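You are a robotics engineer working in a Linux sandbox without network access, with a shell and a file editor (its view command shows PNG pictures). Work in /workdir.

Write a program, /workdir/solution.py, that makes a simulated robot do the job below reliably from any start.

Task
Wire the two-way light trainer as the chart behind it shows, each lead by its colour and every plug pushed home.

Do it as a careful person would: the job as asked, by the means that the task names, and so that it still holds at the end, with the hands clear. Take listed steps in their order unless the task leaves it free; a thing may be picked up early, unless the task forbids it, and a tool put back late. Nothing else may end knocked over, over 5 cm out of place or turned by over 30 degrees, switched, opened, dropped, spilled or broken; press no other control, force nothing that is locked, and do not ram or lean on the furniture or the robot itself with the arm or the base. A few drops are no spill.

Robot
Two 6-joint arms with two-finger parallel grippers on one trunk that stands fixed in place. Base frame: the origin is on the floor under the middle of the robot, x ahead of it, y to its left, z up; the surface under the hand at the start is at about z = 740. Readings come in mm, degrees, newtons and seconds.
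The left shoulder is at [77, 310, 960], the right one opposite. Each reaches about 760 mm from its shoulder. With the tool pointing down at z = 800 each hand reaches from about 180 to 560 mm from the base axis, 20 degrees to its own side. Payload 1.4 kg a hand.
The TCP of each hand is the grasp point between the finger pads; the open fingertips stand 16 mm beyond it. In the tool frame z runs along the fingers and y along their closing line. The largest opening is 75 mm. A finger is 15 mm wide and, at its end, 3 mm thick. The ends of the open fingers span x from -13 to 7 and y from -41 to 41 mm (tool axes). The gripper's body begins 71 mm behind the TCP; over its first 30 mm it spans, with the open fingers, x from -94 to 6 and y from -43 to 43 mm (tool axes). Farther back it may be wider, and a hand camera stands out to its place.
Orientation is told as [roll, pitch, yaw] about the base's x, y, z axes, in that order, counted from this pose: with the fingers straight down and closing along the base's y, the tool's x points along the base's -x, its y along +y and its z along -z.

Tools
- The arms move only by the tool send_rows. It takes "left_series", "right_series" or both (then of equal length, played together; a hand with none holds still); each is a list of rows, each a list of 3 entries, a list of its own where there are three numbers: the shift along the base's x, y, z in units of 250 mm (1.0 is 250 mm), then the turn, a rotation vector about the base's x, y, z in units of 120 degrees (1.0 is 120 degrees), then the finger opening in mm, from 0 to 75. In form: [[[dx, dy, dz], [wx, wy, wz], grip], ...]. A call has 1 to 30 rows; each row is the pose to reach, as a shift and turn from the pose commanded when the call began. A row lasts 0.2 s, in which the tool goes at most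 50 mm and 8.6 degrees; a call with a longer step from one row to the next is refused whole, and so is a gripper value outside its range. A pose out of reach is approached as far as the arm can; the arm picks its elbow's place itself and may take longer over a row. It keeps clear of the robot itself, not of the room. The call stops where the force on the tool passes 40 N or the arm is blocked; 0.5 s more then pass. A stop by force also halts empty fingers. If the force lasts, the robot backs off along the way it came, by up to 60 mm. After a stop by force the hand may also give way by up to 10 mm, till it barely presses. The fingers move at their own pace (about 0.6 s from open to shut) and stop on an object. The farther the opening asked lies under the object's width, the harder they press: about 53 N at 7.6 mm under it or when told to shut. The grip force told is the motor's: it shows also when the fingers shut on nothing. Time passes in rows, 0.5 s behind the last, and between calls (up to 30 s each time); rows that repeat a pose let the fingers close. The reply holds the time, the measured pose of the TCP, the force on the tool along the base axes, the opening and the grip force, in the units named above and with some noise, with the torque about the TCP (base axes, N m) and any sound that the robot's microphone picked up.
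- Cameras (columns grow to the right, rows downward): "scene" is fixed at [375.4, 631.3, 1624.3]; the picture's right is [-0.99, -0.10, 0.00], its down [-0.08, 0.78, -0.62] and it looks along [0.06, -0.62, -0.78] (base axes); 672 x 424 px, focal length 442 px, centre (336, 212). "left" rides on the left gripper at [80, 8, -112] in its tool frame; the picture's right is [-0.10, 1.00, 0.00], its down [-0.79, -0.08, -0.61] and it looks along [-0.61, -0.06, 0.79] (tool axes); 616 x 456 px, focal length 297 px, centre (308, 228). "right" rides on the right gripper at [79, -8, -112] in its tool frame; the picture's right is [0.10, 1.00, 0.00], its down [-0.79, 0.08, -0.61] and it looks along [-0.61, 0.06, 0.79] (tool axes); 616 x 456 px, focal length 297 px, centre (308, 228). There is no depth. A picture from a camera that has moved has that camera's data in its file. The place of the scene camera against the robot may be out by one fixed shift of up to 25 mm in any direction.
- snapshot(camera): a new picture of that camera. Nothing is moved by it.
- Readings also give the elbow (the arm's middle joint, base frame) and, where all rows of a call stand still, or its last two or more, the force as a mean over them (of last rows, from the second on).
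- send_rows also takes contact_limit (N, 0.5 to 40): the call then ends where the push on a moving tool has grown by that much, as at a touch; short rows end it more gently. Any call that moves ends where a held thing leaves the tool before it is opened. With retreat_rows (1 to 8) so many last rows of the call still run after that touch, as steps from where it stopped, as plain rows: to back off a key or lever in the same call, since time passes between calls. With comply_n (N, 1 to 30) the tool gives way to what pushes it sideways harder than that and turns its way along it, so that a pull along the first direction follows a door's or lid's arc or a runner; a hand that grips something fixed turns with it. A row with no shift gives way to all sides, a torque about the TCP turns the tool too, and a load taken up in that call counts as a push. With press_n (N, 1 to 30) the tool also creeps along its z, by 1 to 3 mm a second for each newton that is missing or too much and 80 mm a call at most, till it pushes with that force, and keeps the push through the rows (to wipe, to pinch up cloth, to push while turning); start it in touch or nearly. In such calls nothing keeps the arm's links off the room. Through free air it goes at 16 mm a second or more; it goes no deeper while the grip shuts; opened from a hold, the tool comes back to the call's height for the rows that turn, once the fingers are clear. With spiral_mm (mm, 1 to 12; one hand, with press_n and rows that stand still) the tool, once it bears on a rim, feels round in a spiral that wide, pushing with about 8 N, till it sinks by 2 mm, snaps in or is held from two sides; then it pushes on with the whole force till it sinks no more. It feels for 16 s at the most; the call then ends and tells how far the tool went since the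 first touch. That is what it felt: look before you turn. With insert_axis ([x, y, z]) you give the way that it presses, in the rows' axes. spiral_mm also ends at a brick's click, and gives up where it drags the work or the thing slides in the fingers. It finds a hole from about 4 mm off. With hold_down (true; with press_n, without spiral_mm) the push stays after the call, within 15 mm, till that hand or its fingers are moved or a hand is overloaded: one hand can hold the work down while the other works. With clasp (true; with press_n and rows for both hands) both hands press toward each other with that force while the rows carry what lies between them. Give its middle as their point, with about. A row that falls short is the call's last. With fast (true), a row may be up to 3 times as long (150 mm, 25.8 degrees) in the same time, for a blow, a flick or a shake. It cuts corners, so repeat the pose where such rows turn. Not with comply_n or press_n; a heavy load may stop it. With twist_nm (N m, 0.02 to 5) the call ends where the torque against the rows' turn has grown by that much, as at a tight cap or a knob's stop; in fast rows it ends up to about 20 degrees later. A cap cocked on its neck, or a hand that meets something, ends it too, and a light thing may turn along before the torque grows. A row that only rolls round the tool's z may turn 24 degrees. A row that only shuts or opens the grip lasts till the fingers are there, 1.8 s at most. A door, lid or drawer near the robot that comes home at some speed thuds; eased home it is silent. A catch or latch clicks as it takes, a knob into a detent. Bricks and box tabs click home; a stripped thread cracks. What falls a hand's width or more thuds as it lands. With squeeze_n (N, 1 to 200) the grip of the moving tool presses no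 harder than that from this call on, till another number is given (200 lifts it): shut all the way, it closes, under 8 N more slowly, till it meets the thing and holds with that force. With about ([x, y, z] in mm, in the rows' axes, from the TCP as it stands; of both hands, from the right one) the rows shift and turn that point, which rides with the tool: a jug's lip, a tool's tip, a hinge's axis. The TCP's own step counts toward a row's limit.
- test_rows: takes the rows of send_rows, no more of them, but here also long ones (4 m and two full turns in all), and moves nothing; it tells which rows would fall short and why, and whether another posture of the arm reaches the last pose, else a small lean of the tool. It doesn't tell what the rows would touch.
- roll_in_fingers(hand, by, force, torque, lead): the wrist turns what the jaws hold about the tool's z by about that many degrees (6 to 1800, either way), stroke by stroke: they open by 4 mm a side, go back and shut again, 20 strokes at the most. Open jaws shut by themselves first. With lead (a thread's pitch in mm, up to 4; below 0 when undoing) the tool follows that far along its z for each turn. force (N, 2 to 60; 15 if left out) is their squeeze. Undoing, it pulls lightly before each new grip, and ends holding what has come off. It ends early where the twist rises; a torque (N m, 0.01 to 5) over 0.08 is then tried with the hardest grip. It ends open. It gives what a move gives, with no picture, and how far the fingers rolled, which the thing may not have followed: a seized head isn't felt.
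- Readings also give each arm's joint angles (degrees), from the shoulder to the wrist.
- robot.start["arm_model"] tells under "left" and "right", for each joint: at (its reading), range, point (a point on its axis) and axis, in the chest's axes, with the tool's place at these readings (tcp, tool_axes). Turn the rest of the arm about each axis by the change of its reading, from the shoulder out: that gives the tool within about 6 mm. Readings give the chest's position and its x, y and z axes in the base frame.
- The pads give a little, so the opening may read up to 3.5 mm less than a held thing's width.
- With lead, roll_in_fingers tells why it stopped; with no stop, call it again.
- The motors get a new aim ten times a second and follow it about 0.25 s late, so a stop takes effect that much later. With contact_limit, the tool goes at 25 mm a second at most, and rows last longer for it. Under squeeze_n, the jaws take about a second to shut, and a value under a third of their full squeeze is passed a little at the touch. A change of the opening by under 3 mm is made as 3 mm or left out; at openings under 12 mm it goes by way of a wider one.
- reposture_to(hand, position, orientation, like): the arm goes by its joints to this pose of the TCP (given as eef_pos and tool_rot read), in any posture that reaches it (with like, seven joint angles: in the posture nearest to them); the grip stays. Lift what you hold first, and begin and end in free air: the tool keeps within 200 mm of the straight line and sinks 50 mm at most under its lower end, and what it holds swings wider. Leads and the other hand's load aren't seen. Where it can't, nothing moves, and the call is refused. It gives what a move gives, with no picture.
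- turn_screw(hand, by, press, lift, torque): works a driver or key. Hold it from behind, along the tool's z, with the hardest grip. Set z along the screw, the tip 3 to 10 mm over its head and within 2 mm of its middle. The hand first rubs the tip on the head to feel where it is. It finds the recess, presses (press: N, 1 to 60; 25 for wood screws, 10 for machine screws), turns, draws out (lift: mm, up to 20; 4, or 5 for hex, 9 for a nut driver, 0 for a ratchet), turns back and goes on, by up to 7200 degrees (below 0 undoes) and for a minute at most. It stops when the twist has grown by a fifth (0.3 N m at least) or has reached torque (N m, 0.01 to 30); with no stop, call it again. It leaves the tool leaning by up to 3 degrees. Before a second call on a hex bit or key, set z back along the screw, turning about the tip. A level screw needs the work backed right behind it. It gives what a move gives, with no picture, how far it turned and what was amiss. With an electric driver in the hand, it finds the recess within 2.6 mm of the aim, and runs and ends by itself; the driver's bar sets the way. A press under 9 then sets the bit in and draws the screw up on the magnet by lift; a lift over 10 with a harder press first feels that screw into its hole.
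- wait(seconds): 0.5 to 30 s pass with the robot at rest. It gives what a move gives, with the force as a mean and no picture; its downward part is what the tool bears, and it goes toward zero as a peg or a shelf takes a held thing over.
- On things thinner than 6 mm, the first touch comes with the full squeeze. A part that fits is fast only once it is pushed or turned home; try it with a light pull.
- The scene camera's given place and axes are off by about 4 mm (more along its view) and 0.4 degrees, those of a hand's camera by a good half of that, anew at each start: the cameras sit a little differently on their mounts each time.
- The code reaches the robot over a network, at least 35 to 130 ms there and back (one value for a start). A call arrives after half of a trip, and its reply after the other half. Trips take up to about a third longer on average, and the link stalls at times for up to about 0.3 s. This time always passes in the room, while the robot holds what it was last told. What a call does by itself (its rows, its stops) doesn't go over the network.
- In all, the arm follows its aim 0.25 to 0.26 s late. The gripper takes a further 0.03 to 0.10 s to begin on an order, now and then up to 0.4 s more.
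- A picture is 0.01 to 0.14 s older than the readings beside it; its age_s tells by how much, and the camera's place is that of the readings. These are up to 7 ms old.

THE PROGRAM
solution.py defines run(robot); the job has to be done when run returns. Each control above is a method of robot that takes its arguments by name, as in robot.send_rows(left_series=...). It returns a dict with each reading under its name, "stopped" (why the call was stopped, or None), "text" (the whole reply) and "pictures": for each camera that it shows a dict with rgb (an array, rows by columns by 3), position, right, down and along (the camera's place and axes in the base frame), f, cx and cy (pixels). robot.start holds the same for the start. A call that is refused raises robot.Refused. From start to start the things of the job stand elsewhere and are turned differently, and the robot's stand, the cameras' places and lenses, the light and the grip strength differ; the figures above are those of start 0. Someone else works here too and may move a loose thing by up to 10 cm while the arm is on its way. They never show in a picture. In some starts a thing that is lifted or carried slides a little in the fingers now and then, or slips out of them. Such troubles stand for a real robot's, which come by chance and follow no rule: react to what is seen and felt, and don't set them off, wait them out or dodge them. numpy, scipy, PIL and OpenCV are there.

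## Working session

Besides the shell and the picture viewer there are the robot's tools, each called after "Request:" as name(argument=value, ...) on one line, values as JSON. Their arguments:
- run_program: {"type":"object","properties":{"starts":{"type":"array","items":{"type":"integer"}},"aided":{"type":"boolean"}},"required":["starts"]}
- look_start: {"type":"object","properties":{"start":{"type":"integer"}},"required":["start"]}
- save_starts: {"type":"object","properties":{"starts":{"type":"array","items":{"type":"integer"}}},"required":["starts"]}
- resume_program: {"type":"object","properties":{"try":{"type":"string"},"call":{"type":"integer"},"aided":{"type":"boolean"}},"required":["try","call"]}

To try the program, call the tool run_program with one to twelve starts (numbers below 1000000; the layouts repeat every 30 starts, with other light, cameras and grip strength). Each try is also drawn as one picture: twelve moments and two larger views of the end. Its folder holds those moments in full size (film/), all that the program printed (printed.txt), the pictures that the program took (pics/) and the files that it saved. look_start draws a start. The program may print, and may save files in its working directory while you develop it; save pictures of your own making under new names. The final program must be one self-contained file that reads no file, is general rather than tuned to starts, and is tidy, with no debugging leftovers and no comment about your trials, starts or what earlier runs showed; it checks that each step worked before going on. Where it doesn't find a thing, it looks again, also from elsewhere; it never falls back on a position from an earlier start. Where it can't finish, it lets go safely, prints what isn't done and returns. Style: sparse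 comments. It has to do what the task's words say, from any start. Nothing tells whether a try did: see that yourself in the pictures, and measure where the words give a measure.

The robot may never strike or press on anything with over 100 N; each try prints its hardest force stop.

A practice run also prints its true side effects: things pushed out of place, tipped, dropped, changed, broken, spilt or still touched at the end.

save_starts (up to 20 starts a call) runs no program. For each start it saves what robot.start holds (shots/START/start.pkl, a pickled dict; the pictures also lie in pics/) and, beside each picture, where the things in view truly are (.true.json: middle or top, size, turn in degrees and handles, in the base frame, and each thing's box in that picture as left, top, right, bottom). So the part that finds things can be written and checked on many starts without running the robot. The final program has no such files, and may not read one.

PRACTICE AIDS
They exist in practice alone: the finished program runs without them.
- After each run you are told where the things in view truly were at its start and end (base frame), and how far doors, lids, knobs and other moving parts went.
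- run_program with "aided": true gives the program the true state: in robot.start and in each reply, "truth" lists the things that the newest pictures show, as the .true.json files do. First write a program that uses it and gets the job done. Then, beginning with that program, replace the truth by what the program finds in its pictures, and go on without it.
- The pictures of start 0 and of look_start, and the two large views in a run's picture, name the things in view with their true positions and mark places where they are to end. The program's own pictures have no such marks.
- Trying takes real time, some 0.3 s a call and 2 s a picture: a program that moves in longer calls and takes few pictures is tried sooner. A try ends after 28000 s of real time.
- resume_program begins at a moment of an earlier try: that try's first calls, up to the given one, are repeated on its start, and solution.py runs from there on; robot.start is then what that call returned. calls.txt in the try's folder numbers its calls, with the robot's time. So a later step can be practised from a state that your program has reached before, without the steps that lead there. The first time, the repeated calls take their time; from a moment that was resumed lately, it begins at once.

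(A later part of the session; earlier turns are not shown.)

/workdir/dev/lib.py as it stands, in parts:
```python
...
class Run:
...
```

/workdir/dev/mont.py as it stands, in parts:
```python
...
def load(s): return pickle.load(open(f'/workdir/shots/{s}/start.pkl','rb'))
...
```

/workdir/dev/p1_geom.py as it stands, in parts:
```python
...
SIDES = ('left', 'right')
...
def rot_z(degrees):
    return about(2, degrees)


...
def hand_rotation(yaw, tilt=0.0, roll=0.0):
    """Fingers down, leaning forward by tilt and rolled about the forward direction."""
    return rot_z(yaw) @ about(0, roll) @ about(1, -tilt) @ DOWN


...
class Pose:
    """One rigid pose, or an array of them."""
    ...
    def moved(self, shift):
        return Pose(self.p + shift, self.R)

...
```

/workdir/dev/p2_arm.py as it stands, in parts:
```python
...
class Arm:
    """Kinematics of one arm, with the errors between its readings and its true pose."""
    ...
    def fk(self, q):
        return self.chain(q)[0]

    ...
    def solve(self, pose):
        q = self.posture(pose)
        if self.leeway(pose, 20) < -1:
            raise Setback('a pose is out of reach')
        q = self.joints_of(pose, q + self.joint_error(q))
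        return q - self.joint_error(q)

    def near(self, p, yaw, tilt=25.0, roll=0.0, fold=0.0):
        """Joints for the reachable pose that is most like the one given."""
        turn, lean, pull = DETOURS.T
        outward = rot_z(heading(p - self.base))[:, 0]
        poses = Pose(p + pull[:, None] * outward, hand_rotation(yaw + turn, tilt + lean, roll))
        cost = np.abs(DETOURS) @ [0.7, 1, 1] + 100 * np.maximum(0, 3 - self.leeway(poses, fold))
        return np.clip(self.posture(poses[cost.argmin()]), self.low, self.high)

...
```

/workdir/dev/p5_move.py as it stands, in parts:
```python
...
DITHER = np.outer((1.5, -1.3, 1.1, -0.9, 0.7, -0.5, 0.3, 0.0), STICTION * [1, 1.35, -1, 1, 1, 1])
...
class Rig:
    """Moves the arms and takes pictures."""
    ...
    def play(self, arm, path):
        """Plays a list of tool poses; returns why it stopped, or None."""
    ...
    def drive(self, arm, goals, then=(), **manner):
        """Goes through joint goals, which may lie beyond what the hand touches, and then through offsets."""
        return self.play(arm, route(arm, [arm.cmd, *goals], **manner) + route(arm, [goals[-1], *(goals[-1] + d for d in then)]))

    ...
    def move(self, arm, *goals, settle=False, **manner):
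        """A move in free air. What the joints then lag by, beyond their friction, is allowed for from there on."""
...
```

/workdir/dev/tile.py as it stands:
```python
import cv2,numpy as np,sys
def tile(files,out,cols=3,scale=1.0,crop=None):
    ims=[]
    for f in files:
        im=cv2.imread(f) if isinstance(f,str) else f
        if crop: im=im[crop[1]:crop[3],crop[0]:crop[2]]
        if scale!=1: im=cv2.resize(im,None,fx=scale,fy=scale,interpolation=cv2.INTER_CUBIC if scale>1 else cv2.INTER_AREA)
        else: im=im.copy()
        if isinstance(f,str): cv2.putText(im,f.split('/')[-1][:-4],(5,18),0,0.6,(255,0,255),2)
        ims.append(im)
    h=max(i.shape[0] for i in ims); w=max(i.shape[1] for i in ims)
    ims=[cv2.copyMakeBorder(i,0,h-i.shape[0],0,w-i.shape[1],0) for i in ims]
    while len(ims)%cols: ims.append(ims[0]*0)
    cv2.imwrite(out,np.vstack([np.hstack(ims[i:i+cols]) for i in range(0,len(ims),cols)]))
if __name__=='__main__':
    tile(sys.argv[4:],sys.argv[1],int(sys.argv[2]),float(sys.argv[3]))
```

```bash
cd /workdir/dev && python3 - <<'EOF'
from lib import *
np.set_printoptions(precision=2,suppress=True,linewidth=170,floatmode='fixed',sign=' ')
for name,lo,hi in (('017_start7',19,22),('017_start14',23,27)):
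    r=Run(name); k=0
    for t,e in r.log:
        if t=='snap': k=e['n']; 
        elif lo<=k<hi and (e['by'][0] in('line_up',) or e['by'][1]=='peck'):
            a=r.arms[e['side']]; print(k,e['by'][1][:4],e['n'],a.fk(e['q']).p.round(1),(a.fk(e['q']).p-a.fk(e['cmd']).p).round(1),e['q']-e['cmd'])
    print(r.snaps[lo+1]['q'])
EOF
```

```text
19 move 9 [ 408.00   99.60  791.50] [ 0.90 -1.00 -1.70] [-0.07  0.38 -0.38  0.25  0.20 -0.19]
20 move 9 [ 412.70  100.40  793.80] [-1.80 -0.70 -1.90] [ 0.12  0.05  0.28  0.03  0.06  0.07]
20 move 9 [ 417.40  102.90  801.00] [ 2.90  1.80  5.30] [-0.16 -0.01 -1.15  0.71 -0.17 -0.09]
20 move 9 [ 413.30   98.90  793.40] [-1.20 -2.20 -2.30] [-0.09 -0.15  0.75 -0.29 -0.12 -0.03]
20 move 9 [ 412.90  100.90  792.40] [-1.60 -0.20 -3.30] [ 0.17  0.26  0.22 -0.14  0.18  0.19]
20 peck 9 [ 424.40  101.40  799.80] [-20.80   1.60  -0.60] [ 1.08 -0.88  1.06  2.42 -2.13  0.02]
20 peck 5 [ 427.90   99.50  799.90] [-73.30   7.70 -21.40] [ 3.64 -0.33  1.45 10.19 -7.84  0.06]
21 peck 6 [ 415.50   96.30  788.00] [ 2.00 -4.80 -7.70] [-0.55  1.20 -0.72  0.59 -0.24 -0.47]
21 move 9 [ 415.20  102.00  792.10] [-0.70  0.90 -2.90] [ 0.11  0.43 -0.16 -0.16 -0.03 -0.11]
21 move 9 [ 416.40  100.60  796.20] [ 0.50 -0.50  1.20] [-0.04 -0.16  0.03  0.06  0.11 -0.04]
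21 move 9 [ 417.00  102.80  796.80] [ 1.10  1.70  1.80] [ 0.02  0.36 -1.10  0.72  0.03  0.12]
21 move 9 [ 414.70  100.20  793.20] [-1.20 -0.90 -1.80] [ 0.01 -0.04  0.45 -0.21 -0.07  0.01]
21 peck 9 [ 424.50  102.00  799.90] [-22.00   2.20   0.20] [ 1.08 -1.11  1.31  2.35 -2.58 -0.06]
21 peck 5 [ 428.30  100.50  800.80] [-72.80   8.70 -19.70] [ 3.56 -0.19  0.78 10.69 -8.20  0.19]
[  50.68   56.30   64.97   40.68  107.11   51.37]
23 move 9 [466.00 -49.50 795.10] [-0.60 -0.00  0.90] [ 0.26  0.17 -0.58  0.76  0.71  0.18]
24 move 9 [474.40 -52.50 795.80] [ 2.00 -2.20  2.30] [ 0.03  0.07 -0.55 -0.09 -0.06 -0.29]
24 move 9 [471.30 -49.30 792.20] [-1.10  1.00 -1.30] [ 0.03  0.11  0.00  0.28  0.10  0.09]
24 move 9 [472.80 -50.10 792.20] [ 0.40  0.20 -1.30] [-0.06  0.13  0.06 -0.22 -0.06 -0.02]
24 move 9 [472.40 -50.00 791.20] [ 0.00  0.30 -2.30] [ 0.01  0.26  0.01 -0.15  0.12  0.08]
24 peck 9 [483.50 -51.50 798.90] [-19.50  -2.40  -0.10] [ 0.93 -0.60  0.34  3.34 -1.78  0.31]
24 peck 5 [486.80 -50.00 799.80] [-72.90  -9.00 -23.90] [ 3.28  0.10  0.60 12.63 -6.73  0.47]
25 peck 6 [471.00 -47.40 789.60] [-0.40  2.90 -3.80] [-0.38  0.83 -0.95  1.12 -0.62 -0.26]
25 move 9 [473.00 -48.90 791.60] [-1.70  1.40 -0.70] [-0.01 -0.15  0.35  0.18 -0.08 -0.04]
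25 move 9 [476.70 -52.10 796.60] [ 2.00 -1.80  4.30] [-0.00 -0.03 -0.86  0.48 -0.03 -0.00]
25 move 9 [474.60 -49.80 792.20] [-0.10  0.50 -0.10] [-0.03 -0.06  0.13 -0.03 -0.01 -0.07]
25 peck 9 [483.60 -50.50 796.60] [-21.70  -1.40  -1.20] [ 0.97 -1.08  1.49  2.84 -1.89  0.39]
25 peck 5 [486.80 -49.00 797.30] [-72.80  -7.90 -25.10] [ 3.21 -0.61  2.36 11.11 -6.72  0.37]
26 peck 6 [473.20 -47.20 783.80] [-0.50  3.10 -8.40] [-0.41  1.09 -0.36  0.21 -0.70 -0.31]
26 move 9 [472.80 -49.20 784.70] [-2.00  1.10 -5.10] [ 0.05  0.45  0.20 -0.06 -0.01 -0.02]
26 move 9 [475.60 -51.00 790.40] [ 0.80 -0.70  0.60] [-0.01 -0.04 -0.01 -0.22 -0.03  0.03]
26 peck 9 [484.00 -49.80 795.10] [-21.30  -0.70  -0.30] [ 0.91 -0.91  0.90  3.47 -1.85  0.13]
26 peck 5 [486.80 -48.30 795.30] [-73.20  -7.30 -27.10] [ 3.19 -0.66  2.92 10.62 -6.72  0.18]
[  42.54   56.93   63.06   39.91  105.89   41.75]
```

```bash
cd /workdir/dev && cat > x_fric.py <<'EOF'


def run(robot):
    rig = Rig(robot); out = []
    def go(arm, qs, tag):
        rig.play(arm, [arm.fk(q) for q in qs]); out.append((tag, arm.side, qs[-1].copy(), arm.q.copy(), arm.force.copy()))
    for arm, p in zip(rig.arms, ([440, -20, 905], [400, -200, 905])):
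        tool = Pose(p, hand_rotation(0, 25))
        other = rig.arms[1 - rig.arms.index(arm)]
        rig.move(other, other.near(other.base + rot_z(35 * other.sign) @ [230, 0, 90], 35 * other.sign, 0), straight=False)
        q0 = arm.solve(tool)
        rig.drive(arm, [q0], straight=False)
        signs = np.array([1, 1, -1, 1, 1, 1.0])
        for s in np.r_[np.arange(0, 2.01, 0.25), np.arange(1.75, -2.01, -0.25), np.arange(-1.75, 2.01, 0.25), 1, 0, -1, -2, 0, 2, -2, 2, 0]:
            go(arm, [q0 + s * signs], ('stair', s))
        for k in range(4):
            go(arm, [q0] + [q0 + d for d in DITHER], ('fast', k))
        for k in range(4):
            go(arm, [q0] + [q0 + d for d in np.repeat(DITHER, 2, 0)], ('slow', k))
        for k in range(3):
            go(arm, [arm.solve(tool.moved([d, 0, 0])) for d in (-15, -30, -30)], ('back', -30))
            go(arm, [arm.solve(tool.moved([d, 0, 0])) for d in (-26, -22, -18, -14, -10)], ('line', -10))
            for d in (-6, -2, 2):
                go(arm, [arm.solve(tool.moved([d - 2, 0, 0])), arm.solve(tool.moved([d, 0, 0]))], ('line', d))
    pickle.dump((out, {**robot.start, 'pictures': {k: {**p, 'rgb': None} for k, p in robot.start['pictures'].items()}}), open('log.pkl', 'wb'))
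EOF
cat p1_geom.py p2_arm.py p5_move.py x_fric.py > ../solution.py
```

```text
(no output)
```

Request:
run_program(starts=[7,14,27], aided=true)

```text
start 7: the program ran to its end; ended at 173 s after 150 calls; force stops 0; side effects: none; picture: runs/018_start7/film.png
truly, at the start (base frame, mm): brown patch lead middle [639.0, 460.0, 743.0]; brown plug middle [640.0, 355.0, 746.0], turned 168.0 degrees; brown plug middle [595.0, 364.0, 746.0], turned 168.0 degrees; black patch lead middle [537.0, -435.0, 743.0]; black plug middle [500.0, -336.0, 746.0], turned 8.0 degrees; black plug middle [545.0, -329.0, 746.0], turned 8.0 degrees; grey patch lead middle [446.0, 441.0, 743.0]; grey plug middle [481.0, 341.0, 746.0], turned -173.0 degrees; grey plug middle [436.0, 336.0, 746.0], turned -173.0 degrees; orange patch lead middle [373.0, -404.0, 743.0]; orange plug middle [372.0, -298.0, 746.0], turned -12.0 degrees; orange plug middle [417.0, -309.0, 746.0], turned -11.0 degrees; blue patch lead middle [368.0, -364.0, 743.0]; blue plug middle [388.0, -210.0, 746.0], turned -15.0 degrees; blue plug middle [433.0, -223.0, 746.0], turned -16.0 degrees; green patch lead middle [392.0, 398.0, 742.0]
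truly, at the end (base frame, mm): brown patch lead middle [639.0, 460.0, 743.0]; brown plug middle [640.0, 355.0, 746.0], turned 168.0 degrees; brown plug middle [595.0, 364.0, 746.0], turned 168.0 degrees; black patch lead middle [537.0, -435.0, 743.0]; black plug middle [500.0, -336.0, 746.0], turned 8.0 degrees; black plug middle [545.0, -329.0, 746.0], turned 8.0 degrees; grey patch lead middle [446.0, 441.0, 743.0]; grey plug middle [481.0, 341.0, 746.0], turned -173.0 degrees; grey plug middle [436.0, 336.0, 746.0], turned -173.0 degrees; orange patch lead middle [373.0, -404.0, 743.0]; orange plug middle [372.0, -298.0, 746.0], turned -12.0 degrees; orange plug middle [417.0, -309.0, 746.0], turned -11.0 degrees; blue patch lead middle [368.0, -364.0, 743.0]; blue plug middle [388.0, -210.0, 746.0], turned -15.0 degrees; blue plug middle [433.0, -223.0, 746.0], turned -16.0 degrees; green patch lead middle [392.0, 398.0, 742.0]

start 14: the program ran to its end; ended at 171 s after 150 calls; force stops 0; side effects: none; picture: runs/018_start14/film.png
truly, at the start (base frame, mm): brown patch lead middle [666.0, 442.0, 743.0]; brown plug middle [655.0, 337.0, 746.0], turned 161.0 degrees; brown plug middle [612.0, 351.0, 746.0], turned 161.0 degrees; black patch lead middle [644.0, -457.0, 743.0]; black plug middle [643.0, -351.0, 746.0], turned -12.0 degrees; black plug middle [688.0, -361.0, 746.0], turned -12.0 degrees; grey patch lead middle [569.0, 385.0, 743.0]; grey plug middle [607.0, 287.0, 746.0], turned -172.0 degrees; grey plug middle [561.0, 280.0, 746.0], turned -172.0 degrees; orange patch lead middle [554.0, -424.0, 745.0]; orange plug middle [491.0, -340.0, 746.0], turned 25.0 degrees; orange plug middle [533.0, -319.0, 746.0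], turned 24.0 degrees; blue patch lead middle [532.0, -388.0, 743.0]; blue plug middle [430.0, -271.0, 746.0], turned 34.0 degrees; blue plug middle [469.0, -246.0, 746.0], turned 34.0 degrees; green patch lead middle [439.0, 305.0, 742.0]
truly, at the end (base frame, mm): brown patch lead middle [666.0, 442.0, 743.0]; brown plug middle [655.0, 337.0, 746.0], turned 161.0 degrees; brown plug middle [612.0, 351.0, 746.0], turned 161.0 degrees; black patch lead middle [644.0, -457.0, 743.0]; black plug middle [643.0, -351.0, 746.0], turned -12.0 degrees; black plug middle [688.0, -361.0, 746.0], turned -12.0 degrees; grey patch lead middle [569.0, 385.0, 743.0]; grey plug middle [607.0, 287.0, 746.0], turned -172.0 degrees; grey plug middle [561.0, 280.0, 746.0], turned -172.0 degrees; orange patch lead middle [554.0, -424.0, 745.0]; orange plug middle [491.0, -340.0, 746.0], turned 25.0 degrees; orange plug middle [533.0, -319.0, 746.0], turned 24.0 degrees; blue patch lead middle [532.0, -388.0, 743.0]; blue plug middle [430.0, -271.0, 746.0], turned 34.0 degrees; blue plug middle [469.0, -246.0, 746.0], turned 34.0 degrees; green patch lead middle [439.0, 305.0, 742.0]

start 27: the program ran to its end; ended at 179 s after 150 calls; force stops 0; side effects: none; picture: runs/018_start27/film.png
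truly, at the start (base frame, mm): brown patch lead middle [677.0, 391.0, 743.0]; brown plug middle [704.0, 288.0, 746.0], turned -178.0 degrees; brown plug middle [658.0, 287.0, 746.0], turned -178.0 degrees; black patch lead middle [707.0, -405.0, 743.0]; black plug middle [644.0, -320.0, 746.0], turned 24.0 degrees; black plug middle [686.0, -301.0, 746.0], turned 24.0 degrees; grey patch lead middle [428.0, 378.0, 743.0]; grey plug middle [465.0, 279.0, 746.0], turned -147.0 degrees; orange patch lead middle [543.0, -451.0, 743.0]; orange plug middle [467.0, -380.0, 746.0], turned 34.0 degrees; orange plug middle [505.0, -353.0, 746.0], turned 35.0 degrees; blue patch lead middle [392.0, -253.0, 742.0]; blue plug middle [388.0, -98.0, 746.0], turned -7.0 degrees; blue plug middle [434.0, -103.0, 746.0], turned -7.0 degrees; green patch lead middle [396.0, 220.0, 742.0]; green plug middle [417.0, 51.0, 746.0], turned 180.0 degrees
truly, at the end (base frame, mm): brown patch lead middle [677.0, 391.0, 743.0]; brown plug middle [704.0, 288.0, 746.0], turned -178.0 degrees; brown plug middle [658.0, 287.0, 746.0], turned -178.0 degrees; black patch lead middle [707.0, -405.0, 743.0]; black plug middle [644.0, -320.0, 746.0], turned 24.0 degrees; grey patch lead middle [428.0, 378.0, 743.0]; grey plug middle [465.0, 279.0, 746.0], turned -147.0 degrees; orange patch lead middle [543.0, -451.0, 743.0]; orange plug middle [467.0, -380.0, 746.0], turned 34.0 degrees; orange plug middle [505.0, -353.0, 746.0], turned 35.0 degrees; blue patch lead middle [392.0, -253.0, 742.0]; blue plug middle [388.0, -98.0, 746.0], turned -7.0 degrees; blue plug middle [434.0, -103.0, 746.0], turned -7.0 degrees; green patch lead middle [396.0, 220.0, 742.0]; green plug middle [417.0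, 51.0, 746.0], turned 180.0 degrees; green plug middle [371.0, 52.0, 746.0], turned 180.0 degrees
```

```bash
cd /workdir/dev && cat > a_fric.py <<'EOF'
from lib import *
np.set_printoptions(precision=2,suppress=True,linewidth=170,floatmode='fixed',sign=' ')
rows=[]
for s in (7,14,27):
    out,st=pickle.load(open(f'../runs/018_start{s}/log.pkl','rb'))
    for side in SIDES:
        a=Arm(st,side); o=[e for e in out if e[1]==side]
        S=[e for e in o if e[0][0]=='stair']; q0=S[0][2]; ims=[]
        for j in range(6):
            im=np.full((200,200,3),255,np.uint8); P=lambda c,q:(int(100+40*(c[j]-q0[j])),int(100-40*(q[j]-q0[j])))
            cv2.line(im,(0,200),(200,0),(200,200,200)); cv2.rectangle(im,(0,0),(199,199),(150,150,150))
            for i,(e,f) in enumerate(zip(S,S[1:])):
                if i<40: cv2.line(im,P(*e[2:4]),P(*f[2:4]),(200,0,0))
                cv2.circle(im,P(*f[2:4]),2,(200,0,0) if i<40 else (0,0,255),-1)
            ims.append(im)
        rows.append(np.hstack(ims))
        if s!=27:
          print(s,side,q0)
          for e in o:
            if e[0][0] in('fast','slow') or e[0][0]=='line' and e[0][1] in(-10,2): print('  ',e[0],(a.fk(e[3]).p-a.fk(e[2]).p).round(1),e[3]-e[2])
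cv2.imwrite('t.png',np.vstack(rows))
EOF
python3 a_fric.py
```

```text
7 left [  42.49   42.35   63.89   54.78  106.59   39.69]
   ('fast', 0) [-0.50  0.20 -1.50] [ 0.04  0.23 -0.11  0.16  0.02 -0.16]
   ('fast', 1) [ 0.00 -0.30 -1.50] [-0.03  0.38 -0.36  0.23 -0.19 -0.14]
   ('fast', 2) [-1.50 -0.40 -1.90] [ 0.15  0.22 -0.02  0.16 -0.04 -0.13]
   ('fast', 3) [-1.60  1.50 -2.30] [-0.00 -0.11  0.63 -0.11  0.01  0.02]
   ('slow', 0) [-0.50  0.00 -3.20] [ 0.04  0.25  0.24 -0.22  0.01  0.02]
   ('slow', 1) [-0.70 -0.30 -0.70] [ 0.03  0.08 -0.01  0.08 -0.15 -0.02]
   ('slow', 2) [ 0.10 -0.70  0.30] [ 0.10 -0.04  0.03 -0.16  0.13 -0.05]
   ('slow', 3) [-1.80  0.90 -2.00] [ 0.04  0.03  0.31  0.13 -0.08 -0.01]
   ('line', -10) [-1.20 -2.00  2.00] [ 0.29 -0.45  0.38 -0.36  0.15  0.41]
   ('line', 2) [-2.10 -1.40  3.10] [ 0.41 -0.94  1.03 -0.63  0.48  0.57]
   ('line', -10) [-1.60 -1.80  3.60] [ 0.36 -0.73  0.52 -0.32  0.34  0.53]
   ('line', 2) [-2.30 -1.70  3.80] [ 0.48 -0.84  0.71 -0.31  0.58  0.66]
   ('line', -10) [-1.60 -1.20  3.50] [ 0.28 -0.78  0.62 -0.34  0.21  0.38]
   ('line', 2) [-1.70 -2.10  3.60] [ 0.46 -0.66  0.45 -0.26  0.54  0.55]
7 right [  17.89    7.82  114.35   33.90   97.46   16.31]
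   ('fast', 0) [ 0.20  0.50 -0.90] [ 0.08  0.22 -0.06 -0.06 -0.02 -0.19]
   ('fast', 1) [-0.50  0.30 -1.50] [ 0.08  0.11  0.21 -0.22 -0.02 -0.18]
   ('fast', 2) [ 0.20  1.00 -1.40] [ 0.17  0.13  0.21 -0.41  0.10  0.15]
   ('fast', 3) [-0.50  0.60 -1.30] [ 0.10  0.10  0.17 -0.17 -0.03  0.02]
   ('slow', 0) [ 0.40  0.30 -0.50] [-0.08  0.16 -0.08 -0.05 -0.25 -0.07]
   ('slow', 1) [-0.30  0.40 -1.30] [ 0.11  0.15  0.11 -0.13  0.07  0.02]
   ('slow', 2) [ 0.10  0.60 -0.90] [ 0.11  0.14  0.05 -0.15  0.13  0.29]
   ('slow', 3) [-0.00  0.20 -0.50] [ 0.01  0.12 -0.04  0.01 -0.06 -0.07]
   ('line', -10) [-2.30  1.70  0.00] [ 0.37 -0.19  0.16  0.28  0.11  0.64]
   ('line', 2) [-1.40  1.10  0.00] [ 0.30 -0.26  0.31 -0.08  0.27  0.54]
   ('line', -10) [-3.30  1.00  0.10] [ 0.36 -0.51  0.51  0.15  0.15  0.43]
   ('line', 2) [-2.80  0.20 -0.00] [ 0.31 -0.56  0.65 -0.09  0.39  0.37]
   ('line', -10) [-4.40  0.90 -1.30] [ 0.44 -0.53  0.84 -0.02  0.25  0.53]
   ('line', 2) [-1.70  0.40  0.20] [ 0.31 -0.41  0.46 -0.12  0.45  0.45]
14 left [  42.46   42.36   63.89   54.76  106.59   39.67]
   ('fast', 0) [-1.40 -0.20 -3.40] [ 0.07  0.25  0.26 -0.12 -0.17 -0.10]
   ('fast', 1) [-0.70  1.00 -2.70] [ 0.02  0.19  0.23  0.02  0.19  0.14]
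   ('fast', 2) [-2.00 -0.10 -2.50] [ 0.10  0.08  0.35 -0.01 -0.15  0.21]
   ('fast', 3) [-2.00  1.70 -3.80] [-0.04  0.11  0.54  0.03 -0.15 -0.03]
   ('slow', 0) [-0.30  0.20 -0.90] [ 0.03  0.16 -0.10  0.16  0.10  0.09]
   ('slow', 1) [-0.10 -1.10  0.10] [ 0.10  0.01 -0.02 -0.14 -0.01 -0.04]
   ('slow', 2) [ 0.70  0.30 -1.20] [-0.07  0.14  0.04 -0.19 -0.01 -0.24]
   ('slow', 3) [-1.10  0.50 -1.30] [ 0.02  0.08  0.10  0.15 -0.10 -0.08]
   ('line', -10) [-1.80 -0.20  2.30] [ 0.14 -0.87  1.01 -0.53  0.02  0.46]
   ('line', 2) [-2.30 -1.20  4.20] [ 0.36 -1.01  0.88 -0.38  0.36  0.63]
   ('line', -10) [-2.10 -0.60  1.40] [ 0.20 -0.83  1.15 -0.69  0.04  0.52]
   ('line', 2) [-0.40 -1.00  3.50] [ 0.19 -0.66  0.46 -0.35  0.30  0.46]
   ('line', -10) [-1.50 -0.90  2.50] [ 0.18 -0.68  0.65 -0.35  0.04  0.50]
   ('line', 2) [-0.40 -0.30  3.20] [ 0.15 -0.71  0.61 -0.40  0.37  0.44]
14 right [  17.88    7.87  114.33   33.86   97.45   16.29]
   ('fast', 0) [ 1.20  0.30 -0.20] [-0.03  0.26 -0.25 -0.04 -0.09 -0.21]
   ('fast', 1) [ 1.00  0.60 -1.60] [-0.01  0.32  0.02 -0.38 -0.14 -0.11]
   ('fast', 2) [-1.10 -1.20 -2.10] [-0.12  0.19  0.18  0.05 -0.01 -0.14]
   ('fast', 3) [ 0.40 -0.40 -1.00] [-0.04  0.15  0.07 -0.19  0.08 -0.03]
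   ('slow', 0) [ 0.50  0.50 -1.60] [ 0.03  0.31 -0.00 -0.22 -0.06 -0.05]
   ('slow', 1) [ 0.50  0.00 -1.10] [ 0.04  0.13  0.14 -0.33  0.14  0.03]
   ('slow', 2) [-0.30 -0.30 -0.90] [-0.03 -0.01  0.23 -0.21  0.03  0.07]
   ('slow', 3) [-0.70  0.40 -1.30] [ 0.05 -0.05  0.38 -0.36 -0.12 -0.05]
   ('line', -10) [-2.30  0.60 -0.70] [ 0.13 -0.34  0.52 -0.12 -0.13  0.22]
   ('line', 2) [-2.80  0.30 -1.00] [ 0.21 -0.46  0.76 -0.27  0.13  0.29]
   ('line', -10) [-3.50  0.40 -1.70] [ 0.19 -0.42  0.83 -0.22 -0.08  0.19]
   ('line', 2) [-1.50  0.10 -0.70] [ 0.14 -0.38  0.66 -0.44  0.15  0.19]
   ('line', -10) [-2.10  1.50 -0.50] [ 0.24 -0.35  0.51 -0.21 -0.15  0.30]
   ('line', 2) [-1.20  0.60 -0.10] [ 0.22 -0.41  0.57 -0.41  0.22  0.26]
```

View /workdir/dev/t.png

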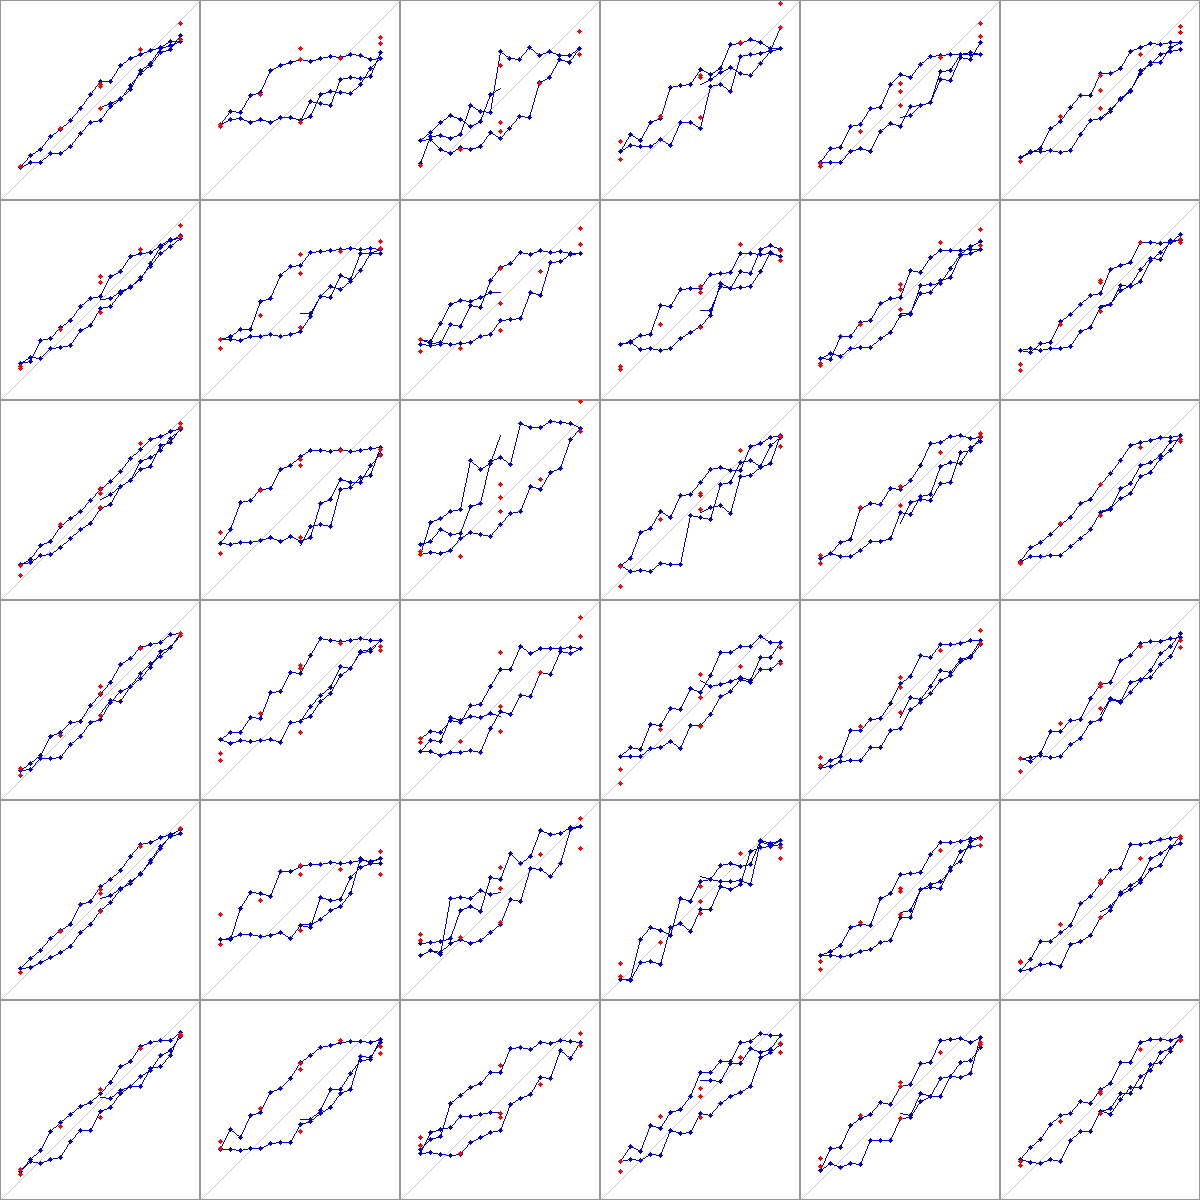

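```bash
cd /workdir/dev && ls && wc -l p[1-9]*_*.py && cat cfg.sh mk.sh && cat p1_geom.py p2_arm.py
```

```text
a1.py
a2.py
a3.py
a4.py
a5.py
a6.py
a7.py
a8.py
a_fric.py
an1.py
an10.py
an11.py
an12.py
an13.py
an14.py
an15.py
an2.py
an3.py
an4.py
an5.py
an6.py
an7.py
an8.py
an9.py
base0.py
cfg.sh
face0.py
geo1.pkl
geo1.py
geo2.pkl
geo2.py
kin.py
lg.sh
lib.py
m0.png
m1.png
m2.png
m3.png
mk.sh
mont.py
old
p1_geom.py
p2_arm.py
p3_face.py
p4_plug.py
p4b_hand.py
p5_move.py
p6_plan.py
p7_job.py
t.png
t2.png
t_cal.py
t_dirt.py
t_fold.py
t_hand.py
t_ik.py
t_map.py
t_plan.py
t_plan2.py
t_plan3.py
t_plug.py
t_reach.py
t_trace.py
t_x.py
tile.py
trainers.pkl
trainers2.pkl
truth.py
x1.py
x2.py
x3.py
x4.py
x5.py
x6.py
x7.py
x_fric.py
xhead.py
  168 p1_geom.py
  197 p2_arm.py
  179 p3_face.py
  222 p4_plug.py
   39 p4b_hand.py
  128 p5_move.py
  259 p6_plan.py
  554 p7_job.py
 1746 total
#!/bin/bash
# cfg.sh LIMIT ONLY FILM
cd /workdir/dev; sed -i "s/^LOG, LIMIT, ONLY, FILM = .*/LOG, LIMIT, ONLY, FILM = [], $1, $2, $3  #DBG/" p1_geom.py; ./mk.sh
#!/bin/bash
# usage: mk.sh parts... -> solution.py
cd /workdir/dev; cat p[1-9]*_*.py > ../solution.py; python3 -m py_compile ../solution.py && wc -l ../solution.py
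"""Wire the two-way light trainer: find each plug, pick it up and push it into its socket."""
import collections
import itertools
import pickle, time, traceback  #DBG

import cv2
import numpy as np
from scipy.ndimage import uniform_filter1d
from scipy.optimize import least_squares, minimize

TABLE = 740.0
SIDES = ('left', 'right')

# Trainer frame: origin in the middle of the socket row, x into the panel, y left, z up.
SOCKET_HEIGHT = 40.0
GROUP = 126.0
SOCKET_Y = [-((i // 3 - 1.5) * GROUP + (i % 3 - 1) * 36.0) for i in range(12)]
SOCKET_LABELS = 'PE N L COM 1 2 1 2 COM L N PE'.split()
CHART = {'green': (0, 11), 'blue': (1, 10), 'brown': (2, 3),
         'black': (4, 6), 'grey': (5, 7), 'orange': (8, 9)}
CORD_LENGTH = {**dict.fromkeys(CHART, 300.0), 'green': 580.0, 'blue': 510.0}
TABLE_EDGE = -182.0
YELLOW_LABEL = np.array([52.0, 189.0, 34.0])

# Plug frame: origin in the middle of the body, x along the pin.
BODY, HALF, PIN, TAIL = 15.0, 6.0, 31.0, 24.0
HOME = 14.3

DOWN = np.diag([-1.0, 1.0, -1.0])
LOG, LIMIT, ONLY, FILM = [], 240, ('black',), True  #DBG
cv2.setNumThreads(1)  #DBG
def dbg(*a):  #DBG
    with open('dbg.txt', 'a') as f:  #DBG
        print(*[np.round(x, 1).tolist() if isinstance(x, (np.ndarray, float, np.floating)) else x for x in a], file=f)  #DBG


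def rot(degrees):
    return cv2.Rodrigues(np.radians(np.asarray(degrees, float)))[0]


def rotvec(R):
    return np.degrees(cv2.Rodrigues(R)[0].ravel())


def about(axis, degrees):
    angle = np.radians(degrees)
    i, j = (axis + 1) % 3, (axis + 2) % 3
    R = np.zeros(np.shape(angle) + (3, 3))
    R[..., axis, axis] = 1
    R[..., i, i] = R[..., j, j] = np.cos(angle)
    R[..., j, i], R[..., i, j] = np.sin(angle), -np.sin(angle)
    return R


def rot_z(degrees):
    return about(2, degrees)


def wrap(degrees):
    return (degrees + 180.0) % 360.0 - 180.0


def heading(v):
    return np.degrees(np.arctan2(v[..., 1], v[..., 0]))


def direction(degrees):
    return rot_z(degrees)[..., 0]


def norm(v):
    return np.linalg.norm(v, axis=-1)


def ramp(x, zero, one):
    return np.clip((x - zero) / (one - zero), 0, 1)


def blur(image, sigma):
    return cv2.GaussianBlur(image, (0, 0), sigma)


def corners(xs, ys, zs):
    return np.array(list(itertools.product(xs, ys, zs)), float)


def hand_rotation(yaw, tilt=0.0, roll=0.0):
    """Fingers down, leaning forward by tilt and rolled about the forward direction."""
    return rot_z(yaw) @ about(0, roll) @ about(1, -tilt) @ DOWN


def hand_angles(R):
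    """The yaw, tilt and roll of hand_rotation."""
    M = R @ DOWN
    return np.degrees([np.arctan2(-M[0, 1], M[1, 1]), np.arctan2(M[2, 0], M[2, 2]), np.arcsin(M[2, 1])])


class Pose:
    """One rigid pose, or an array of them."""

    def __init__(self, p, R=np.eye(3)):
        self.p, self.R = np.array(p, float), R

    def __matmul__(self, other):
        return Pose((self.R @ other.p[..., None])[..., 0] + self.p, self.R @ other.R)

    def __call__(self, points):
        return np.asarray(points) @ self.R.swapaxes(-1, -2) + (self.p if self.p.ndim == 1 else self.p[..., None, :])

    def __getitem__(self, index):
        return Pose(self.p[index], self.R[index])

    def inv(self):
        back = self.R.swapaxes(-1, -2)
        return Pose(-(back @ self.p[..., None])[..., 0], back)

    def moved(self, shift):
        return Pose(self.p + shift, self.R)

    @property
    def yaw(self):
        return heading(self.R[..., 0])


class Camera:
    """A pinhole camera; its pose is given in the frame of the points it projects."""

    def __init__(self, pose, f, centre):
        self.pose, self.f, self.centre = pose, f, np.array(centre, float)

    def at(self, pose):
        return Camera(pose, self.f, self.centre)

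    def seen_from(self, frame):
        return self.at(frame.inv() @ self.pose)

    def project(self, points):
        q = (points - self.pose.p) @ self.pose.R
        return q[..., :2] / np.maximum(q[..., 2:], 5.0) * self.f + self.centre

    def ray(self, pixels):
        d = (np.asarray(pixels, float) - self.centre) / self.f
        return np.concatenate([d, np.ones_like(d[..., :1])], -1) @ self.pose.R.T

    def on_level(self, pixels, z):
        d = self.ray(pixels)
        return self.pose.p + d * (z - self.pose.p[2]) / np.minimum(d[..., 2:], -1e-3)

    def sample(self, images, points):
        uv = self.project(points).astype(np.float32)
        return [cv2.remap(im, uv[..., 0], uv[..., 1], cv2.INTER_LINEAR) for im in images]

    def silhouette(self, solids, shape, grow=0):
        mask = np.zeros(shape[:2], np.uint8)
        for solid in solids:
            if ((solid - self.pose.p) @ self.pose.R[:, 2]).max() > 5:
                hull = cv2.convexHull(self.project(solid).round().astype(np.int32))
                cv2.fillConvexPoly(mask, hull, 1)
        return cv2.dilate(mask, np.ones((2 * grow + 1,) * 2, np.uint8)).astype(np.float32)


def stated_camera(picture):
    axes = np.array([picture['right'], picture['down'], picture['along']], float).T
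    u, _, vt = np.linalg.svd(axes)
    return Camera(Pose(picture['position'], u @ vt), picture['f'],
                  (picture['cx'] - 0.5, picture['cy'] - 0.5))


FINGER = np.array([[8, 0, 16], [8, 3, 16], [-4, 0, 16], [-4, 3, 16], [8, 7, -8], [-20, 0, -8],
                   [-20, 7, -8], [8, 27, -52], [8, 26, -66], [8, 0, -66], [-52, 0, -52],
                   [-52, 27, -52], [-94, 27, -66], [-94, 0, -66]], float)
FINGER_APEX = np.array([8.5, 1.2, 12.5])
JOINTS = [0, 1, 3, 4, 5, 6]
STICTION = np.array([0.45, 0.9, 0.9, 0.65, 0.55, 0.55])
STIFFNESS = np.array([80.0, 80.0, 80.0, 12.0, 11.0, 11.0])
DETOURS = corners((0, 12, -12, 30, -30, 60, -60, 90, -90), (0, -12, -25, 10),
                  (0, 10, -10, 22, -22, 40, -40, 65, -65, 100, -100, 150, -150, -220))


def fingertips(opening):
    return corners((8, -4), (-opening / 2 - 3, opening / 2 + 3), (16,))


def gripper_solids(opening):
    solids = [part * [1, s, 1] + [0, s * opening / 2, 0]
              for s in (1, -1) for part in (FINGER[:7], FINGER[4:])]
    return solids + [corners((8, -94), (-46, 46), (-64, -100))]


class Setback(Exception):
    """A step did not work and has to be begun again."""


class Lost(Setback):
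    """A thing was not found."""


class Arm:
    """Kinematics of one arm, with the errors between its readings and its true pose."""

    def __init__(self, start, side):
        model, chest = start['arm_model'][side], np.array(start['chest position'], float)
        self.side, self.sign = side, 1 if side == 'left' else -1
        self.q0 = np.array(model['at'], float)[JOINTS]
        # The elbow is kept bent and the wrist off the trunk.
        low, high = np.array(model['range'], float)[JOINTS].T
        self.low = np.maximum(low + 2, [-110, -25, 24, -90, 30, -180])
        self.high = np.minimum(high - 2, [110, 110, 160, 90, 150, 180])
        self.points = np.array(model['point'], float)[JOINTS] + chest
        axes = np.array(model['axis'], float)[JOINTS]
        self.axes = axes / np.linalg.norm(axes, axis=1)[:, None]
        self.tool0 = Pose(np.array(model['tcp']) + chest, rot(rotvec(np.array(model['tool_axes']).T)))
        self.base = self.points[0]
        self.measure_links()
        self.q = self.q0.copy()
        self.read(start)
        self.cmd, self.aim = self.q.copy(), self.fk(self.q)
        self.grip, self.load = 75.0, 0.0
        self.lens = stated_camera(start['pictures'][side])
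        self.stated_mount = self.fk(self.q).inv() @ self.lens.pose
        self.mount_shift = np.zeros(3)
        # Six joint offsets, sag of shoulder and elbow with reach, turn of the camera on its mount.
        self.errors = np.zeros(11)

    def measure_links(self):
        tool, _, points = self.chain(np.array([0.0, 0, 90, 90, 90, 0]))
        wrist = np.r_[points[5, :2], points[4, 2]]
        self.wrist, self.drop = tool.inv()(wrist), points[3, 2] - wrist[2]
        self.shoulder = (points[1] - self.base)[[2, 0]]
        self.links = np.diff(points[1:4, [2, 0]], axis=0)

    def read(self, reply):
        roll, pitch, yaw = reply[self.side + '_tool_rot']
        R = rot_z(yaw) @ about(1, pitch) @ about(0, roll) @ DOWN
        self.q = self.joints_of(Pose(reply[self.side + '_eef_pos'], R),
                                np.array(reply[self.side + '_joint angles'], float)[JOINTS])
        self.opening = reply[self.side + '_opening']
        self.force = np.array(reply[self.side + '_ft_force'], float)

    def joints_of(self, pose, near):
        q = self.ik(pose, near)
        return near if q is None else q

    def chain(self, q):
        R, t, axes, points = np.eye(3), np.zeros(3), [], []
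        for axis, point, angle in zip(self.axes, self.points, q - self.q0):
            axes.append(R @ axis)
            points.append(R @ point + t)
            R = R @ rot(axis * angle)
            t = points[-1] - R @ point
        return Pose(t, R) @ self.tool0, np.array(axes), np.array(points)

    def fk(self, q):
        return self.chain(q)[0]

    def ik(self, pose, q):
        q = np.array(q, float)
        for _ in range(25):
            tool, axes, points = self.chain(q)
            J = np.vstack([np.radians(np.cross(axes, tool.p - points)).T, axes.T])
            error = np.r_[pose.p - tool.p, rotvec(pose.R @ tool.R.T)]
            if np.abs(error).max() < 0.005:
                return q
            step = np.linalg.solve(J.T @ J + 1e-4 * np.eye(6), J.T @ error)
            q += step * min(1.0, 25.0 / np.abs(step).max())
        return None

    def joint_error(self, q, errors=None):
        e = self.errors if errors is None else errors
        return e[:6] + np.array([0, e[6], e[7], 0, 0, 0]) * (q[..., 1:2] - 30.0) / 30.0

    def tool(self, q=None, errors=None):
        q = self.q if q is None else q
        return self.fk(q + self.joint_error(q, errors))

    def mount(self, errors=None):
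        e = self.errors if errors is None else errors
        # Turned about the fingertips, whose place in the picture is known.
        turn, pivot = rot(e[8:]), FINGER_APEX * [1, 0, 1]
        return Pose(pivot - turn @ pivot, turn) @ self.stated_mount.moved(self.mount_shift)

    def posture(self, pose):
        """Joint readings, in closed form, that put the true tool at each pose."""
        wrist = pose.p + pose.R @ self.wrist - self.base
        azimuth = heading(wrist)
        M = rot_z(-azimuth) @ pose.R @ DOWN
        pitch = np.arctan2(M[..., 0, 2], M[..., 2, 2])
        span = np.stack([wrist[..., 2] + self.drop * np.cos(pitch),
                         norm(wrist[..., :2]) + self.drop * np.sin(pitch)], -1) - self.shoulder
        (a, b), (upper, fore) = norm(self.links), heading(self.links)
        bend = np.arccos(np.clip((norm(span) ** 2 - a * a - b * b) / (2 * a * b), -1, 1))
        q1 = heading(span) - np.degrees(np.arctan2(b * np.sin(bend), a + b * np.cos(bend))) - upper
        q2 = 90 + np.degrees(bend) - (fore - upper)
        q = np.stack([-self.sign * azimuth, q1, q2, 180 + np.degrees(pitch) - q1 - q2,
                      90 - self.sign * np.degrees(np.arcsin(np.clip(M[..., 1, 2], -1, 1))),
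                      self.sign * np.degrees(np.arctan2(M[..., 1, 0], M[..., 1, 1]))], -1)
        return q - self.joint_error(q)

    def leeway(self, pose, fold=0.0):
        """Degrees left to the nearest joint limit, or till the arm folds up against the robot."""
        q, camera = self.posture(pose), (pose @ self.stated_mount).p
        shoulder = norm((camera - self.base)[..., :2]) - np.interp(camera[..., 2], (880, 950), (170, 115))
        trunk = np.minimum(norm(camera[..., :2]), norm(pose.p[..., :2])) - 195
        folded = np.minimum(146 - q[..., 2], np.minimum(shoulder, trunk) / 5)
        return np.minimum(np.minimum(q - self.low, self.high - q).min(-1), folded + fold)

    def solve(self, pose):
        q = self.posture(pose)
        if self.leeway(pose, 20) < -1:
            raise Setback('a pose is out of reach')
        q = self.joints_of(pose, q + self.joint_error(q))
        return q - self.joint_error(q)

    def near(self, p, yaw, tilt=25.0, roll=0.0, fold=0.0):
        """Joints for the reachable pose that is most like the one given."""
        turn, lean, pull = DETOURS.T
        outward = rot_z(heading(p - self.base))[:, 0]
        poses = Pose(p + pull[:, None] * outward, hand_rotation(yaw + turn, tilt + lean, roll))
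        cost = np.abs(DETOURS) @ [0.7, 1, 1] + 100 * np.maximum(0, 3 - self.leeway(poses, fold))
        return np.clip(self.posture(poses[cost.argmin()]), self.low, self.high)

    def over(self, tool, height, fold=0.0):
        return self.near(np.r_[tool.p[:2], height], *hand_angles(tool.R), fold)

    def give(self, q, force, point, torque=np.zeros(3)):
        """How far the soft joints must be aimed beyond q to exert a force at a point of the tool."""
        tool, axes, points = self.chain(q + self.joint_error(q))
        return np.degrees((axes * (np.cross(tool(point) - points, force) / 1000 + torque)).sum(1) / STIFFNESS)


class View:
    """One picture of a hand camera."""

    def __init__(self, arm, picture):
        self.arm, self.rgb, self.opening = arm, np.asarray(picture['rgb']), arm.opening
        self.q = arm.joints_of(stated_camera(picture).pose @ arm.stated_mount.inv(), arm.q)
        self.in_hand = arm.lens.at(arm.mount())
        self.free = 1 - self.in_hand.silhouette(gripper_solids(self.opening), self.rgb.shape, 4)
        self.measured = None

    @property
    def camera(self):
        return self.arm.lens.at(self.measured or self.arm.tool(self.q) @ self.arm.mount())


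def fingertip_shift(arm, views):
    """How far the camera sits from its stated place, by the tips of the open fingers."""
    bright = np.max([v.rgb.max(-1) for v in views], 0).astype(np.float32)
    tips = np.array([FINGER_APEX * [1, s, 1] + [0, s * views[0].opening / 2, 0] for s in (-1, 1)])
    found = []
    for u, v in arm.lens.at(arm.stated_mount).project(tips):
        patch = cv2.resize(cv2.getRectSubPix(bright, (41, 51), (u, v + 5)), None, fx=4, fy=4,
                           interpolation=cv2.INTER_CUBIC)
        dark = patch < (np.percentile(patch, 4) + np.percentile(patch[:120], 60)) / 2
        _, labels, stats, _ = cv2.connectedComponentsWithStats(dark.astype(np.uint8))
        rows, cols = np.nonzero(labels == 1 + stats[1:, 4].argmax())
        band = cols[(rows > rows.min() + 8) & (rows < rows.min() + 24)]
        if not 3 < len(band) / 60 < 11:
            return None
        found.append([u - 20.4 + band.mean() / 4, v - 20.4 + rows.min() / 4])
    fit = least_squares(lambda d: (arm.lens.at(arm.stated_mount.moved(d)).project(tips) - found).ravel(),
                        np.zeros(3))
    return fit.x if np.abs(fit.fun).max() < 1.0 and norm(fit.x) < 12 else None
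```

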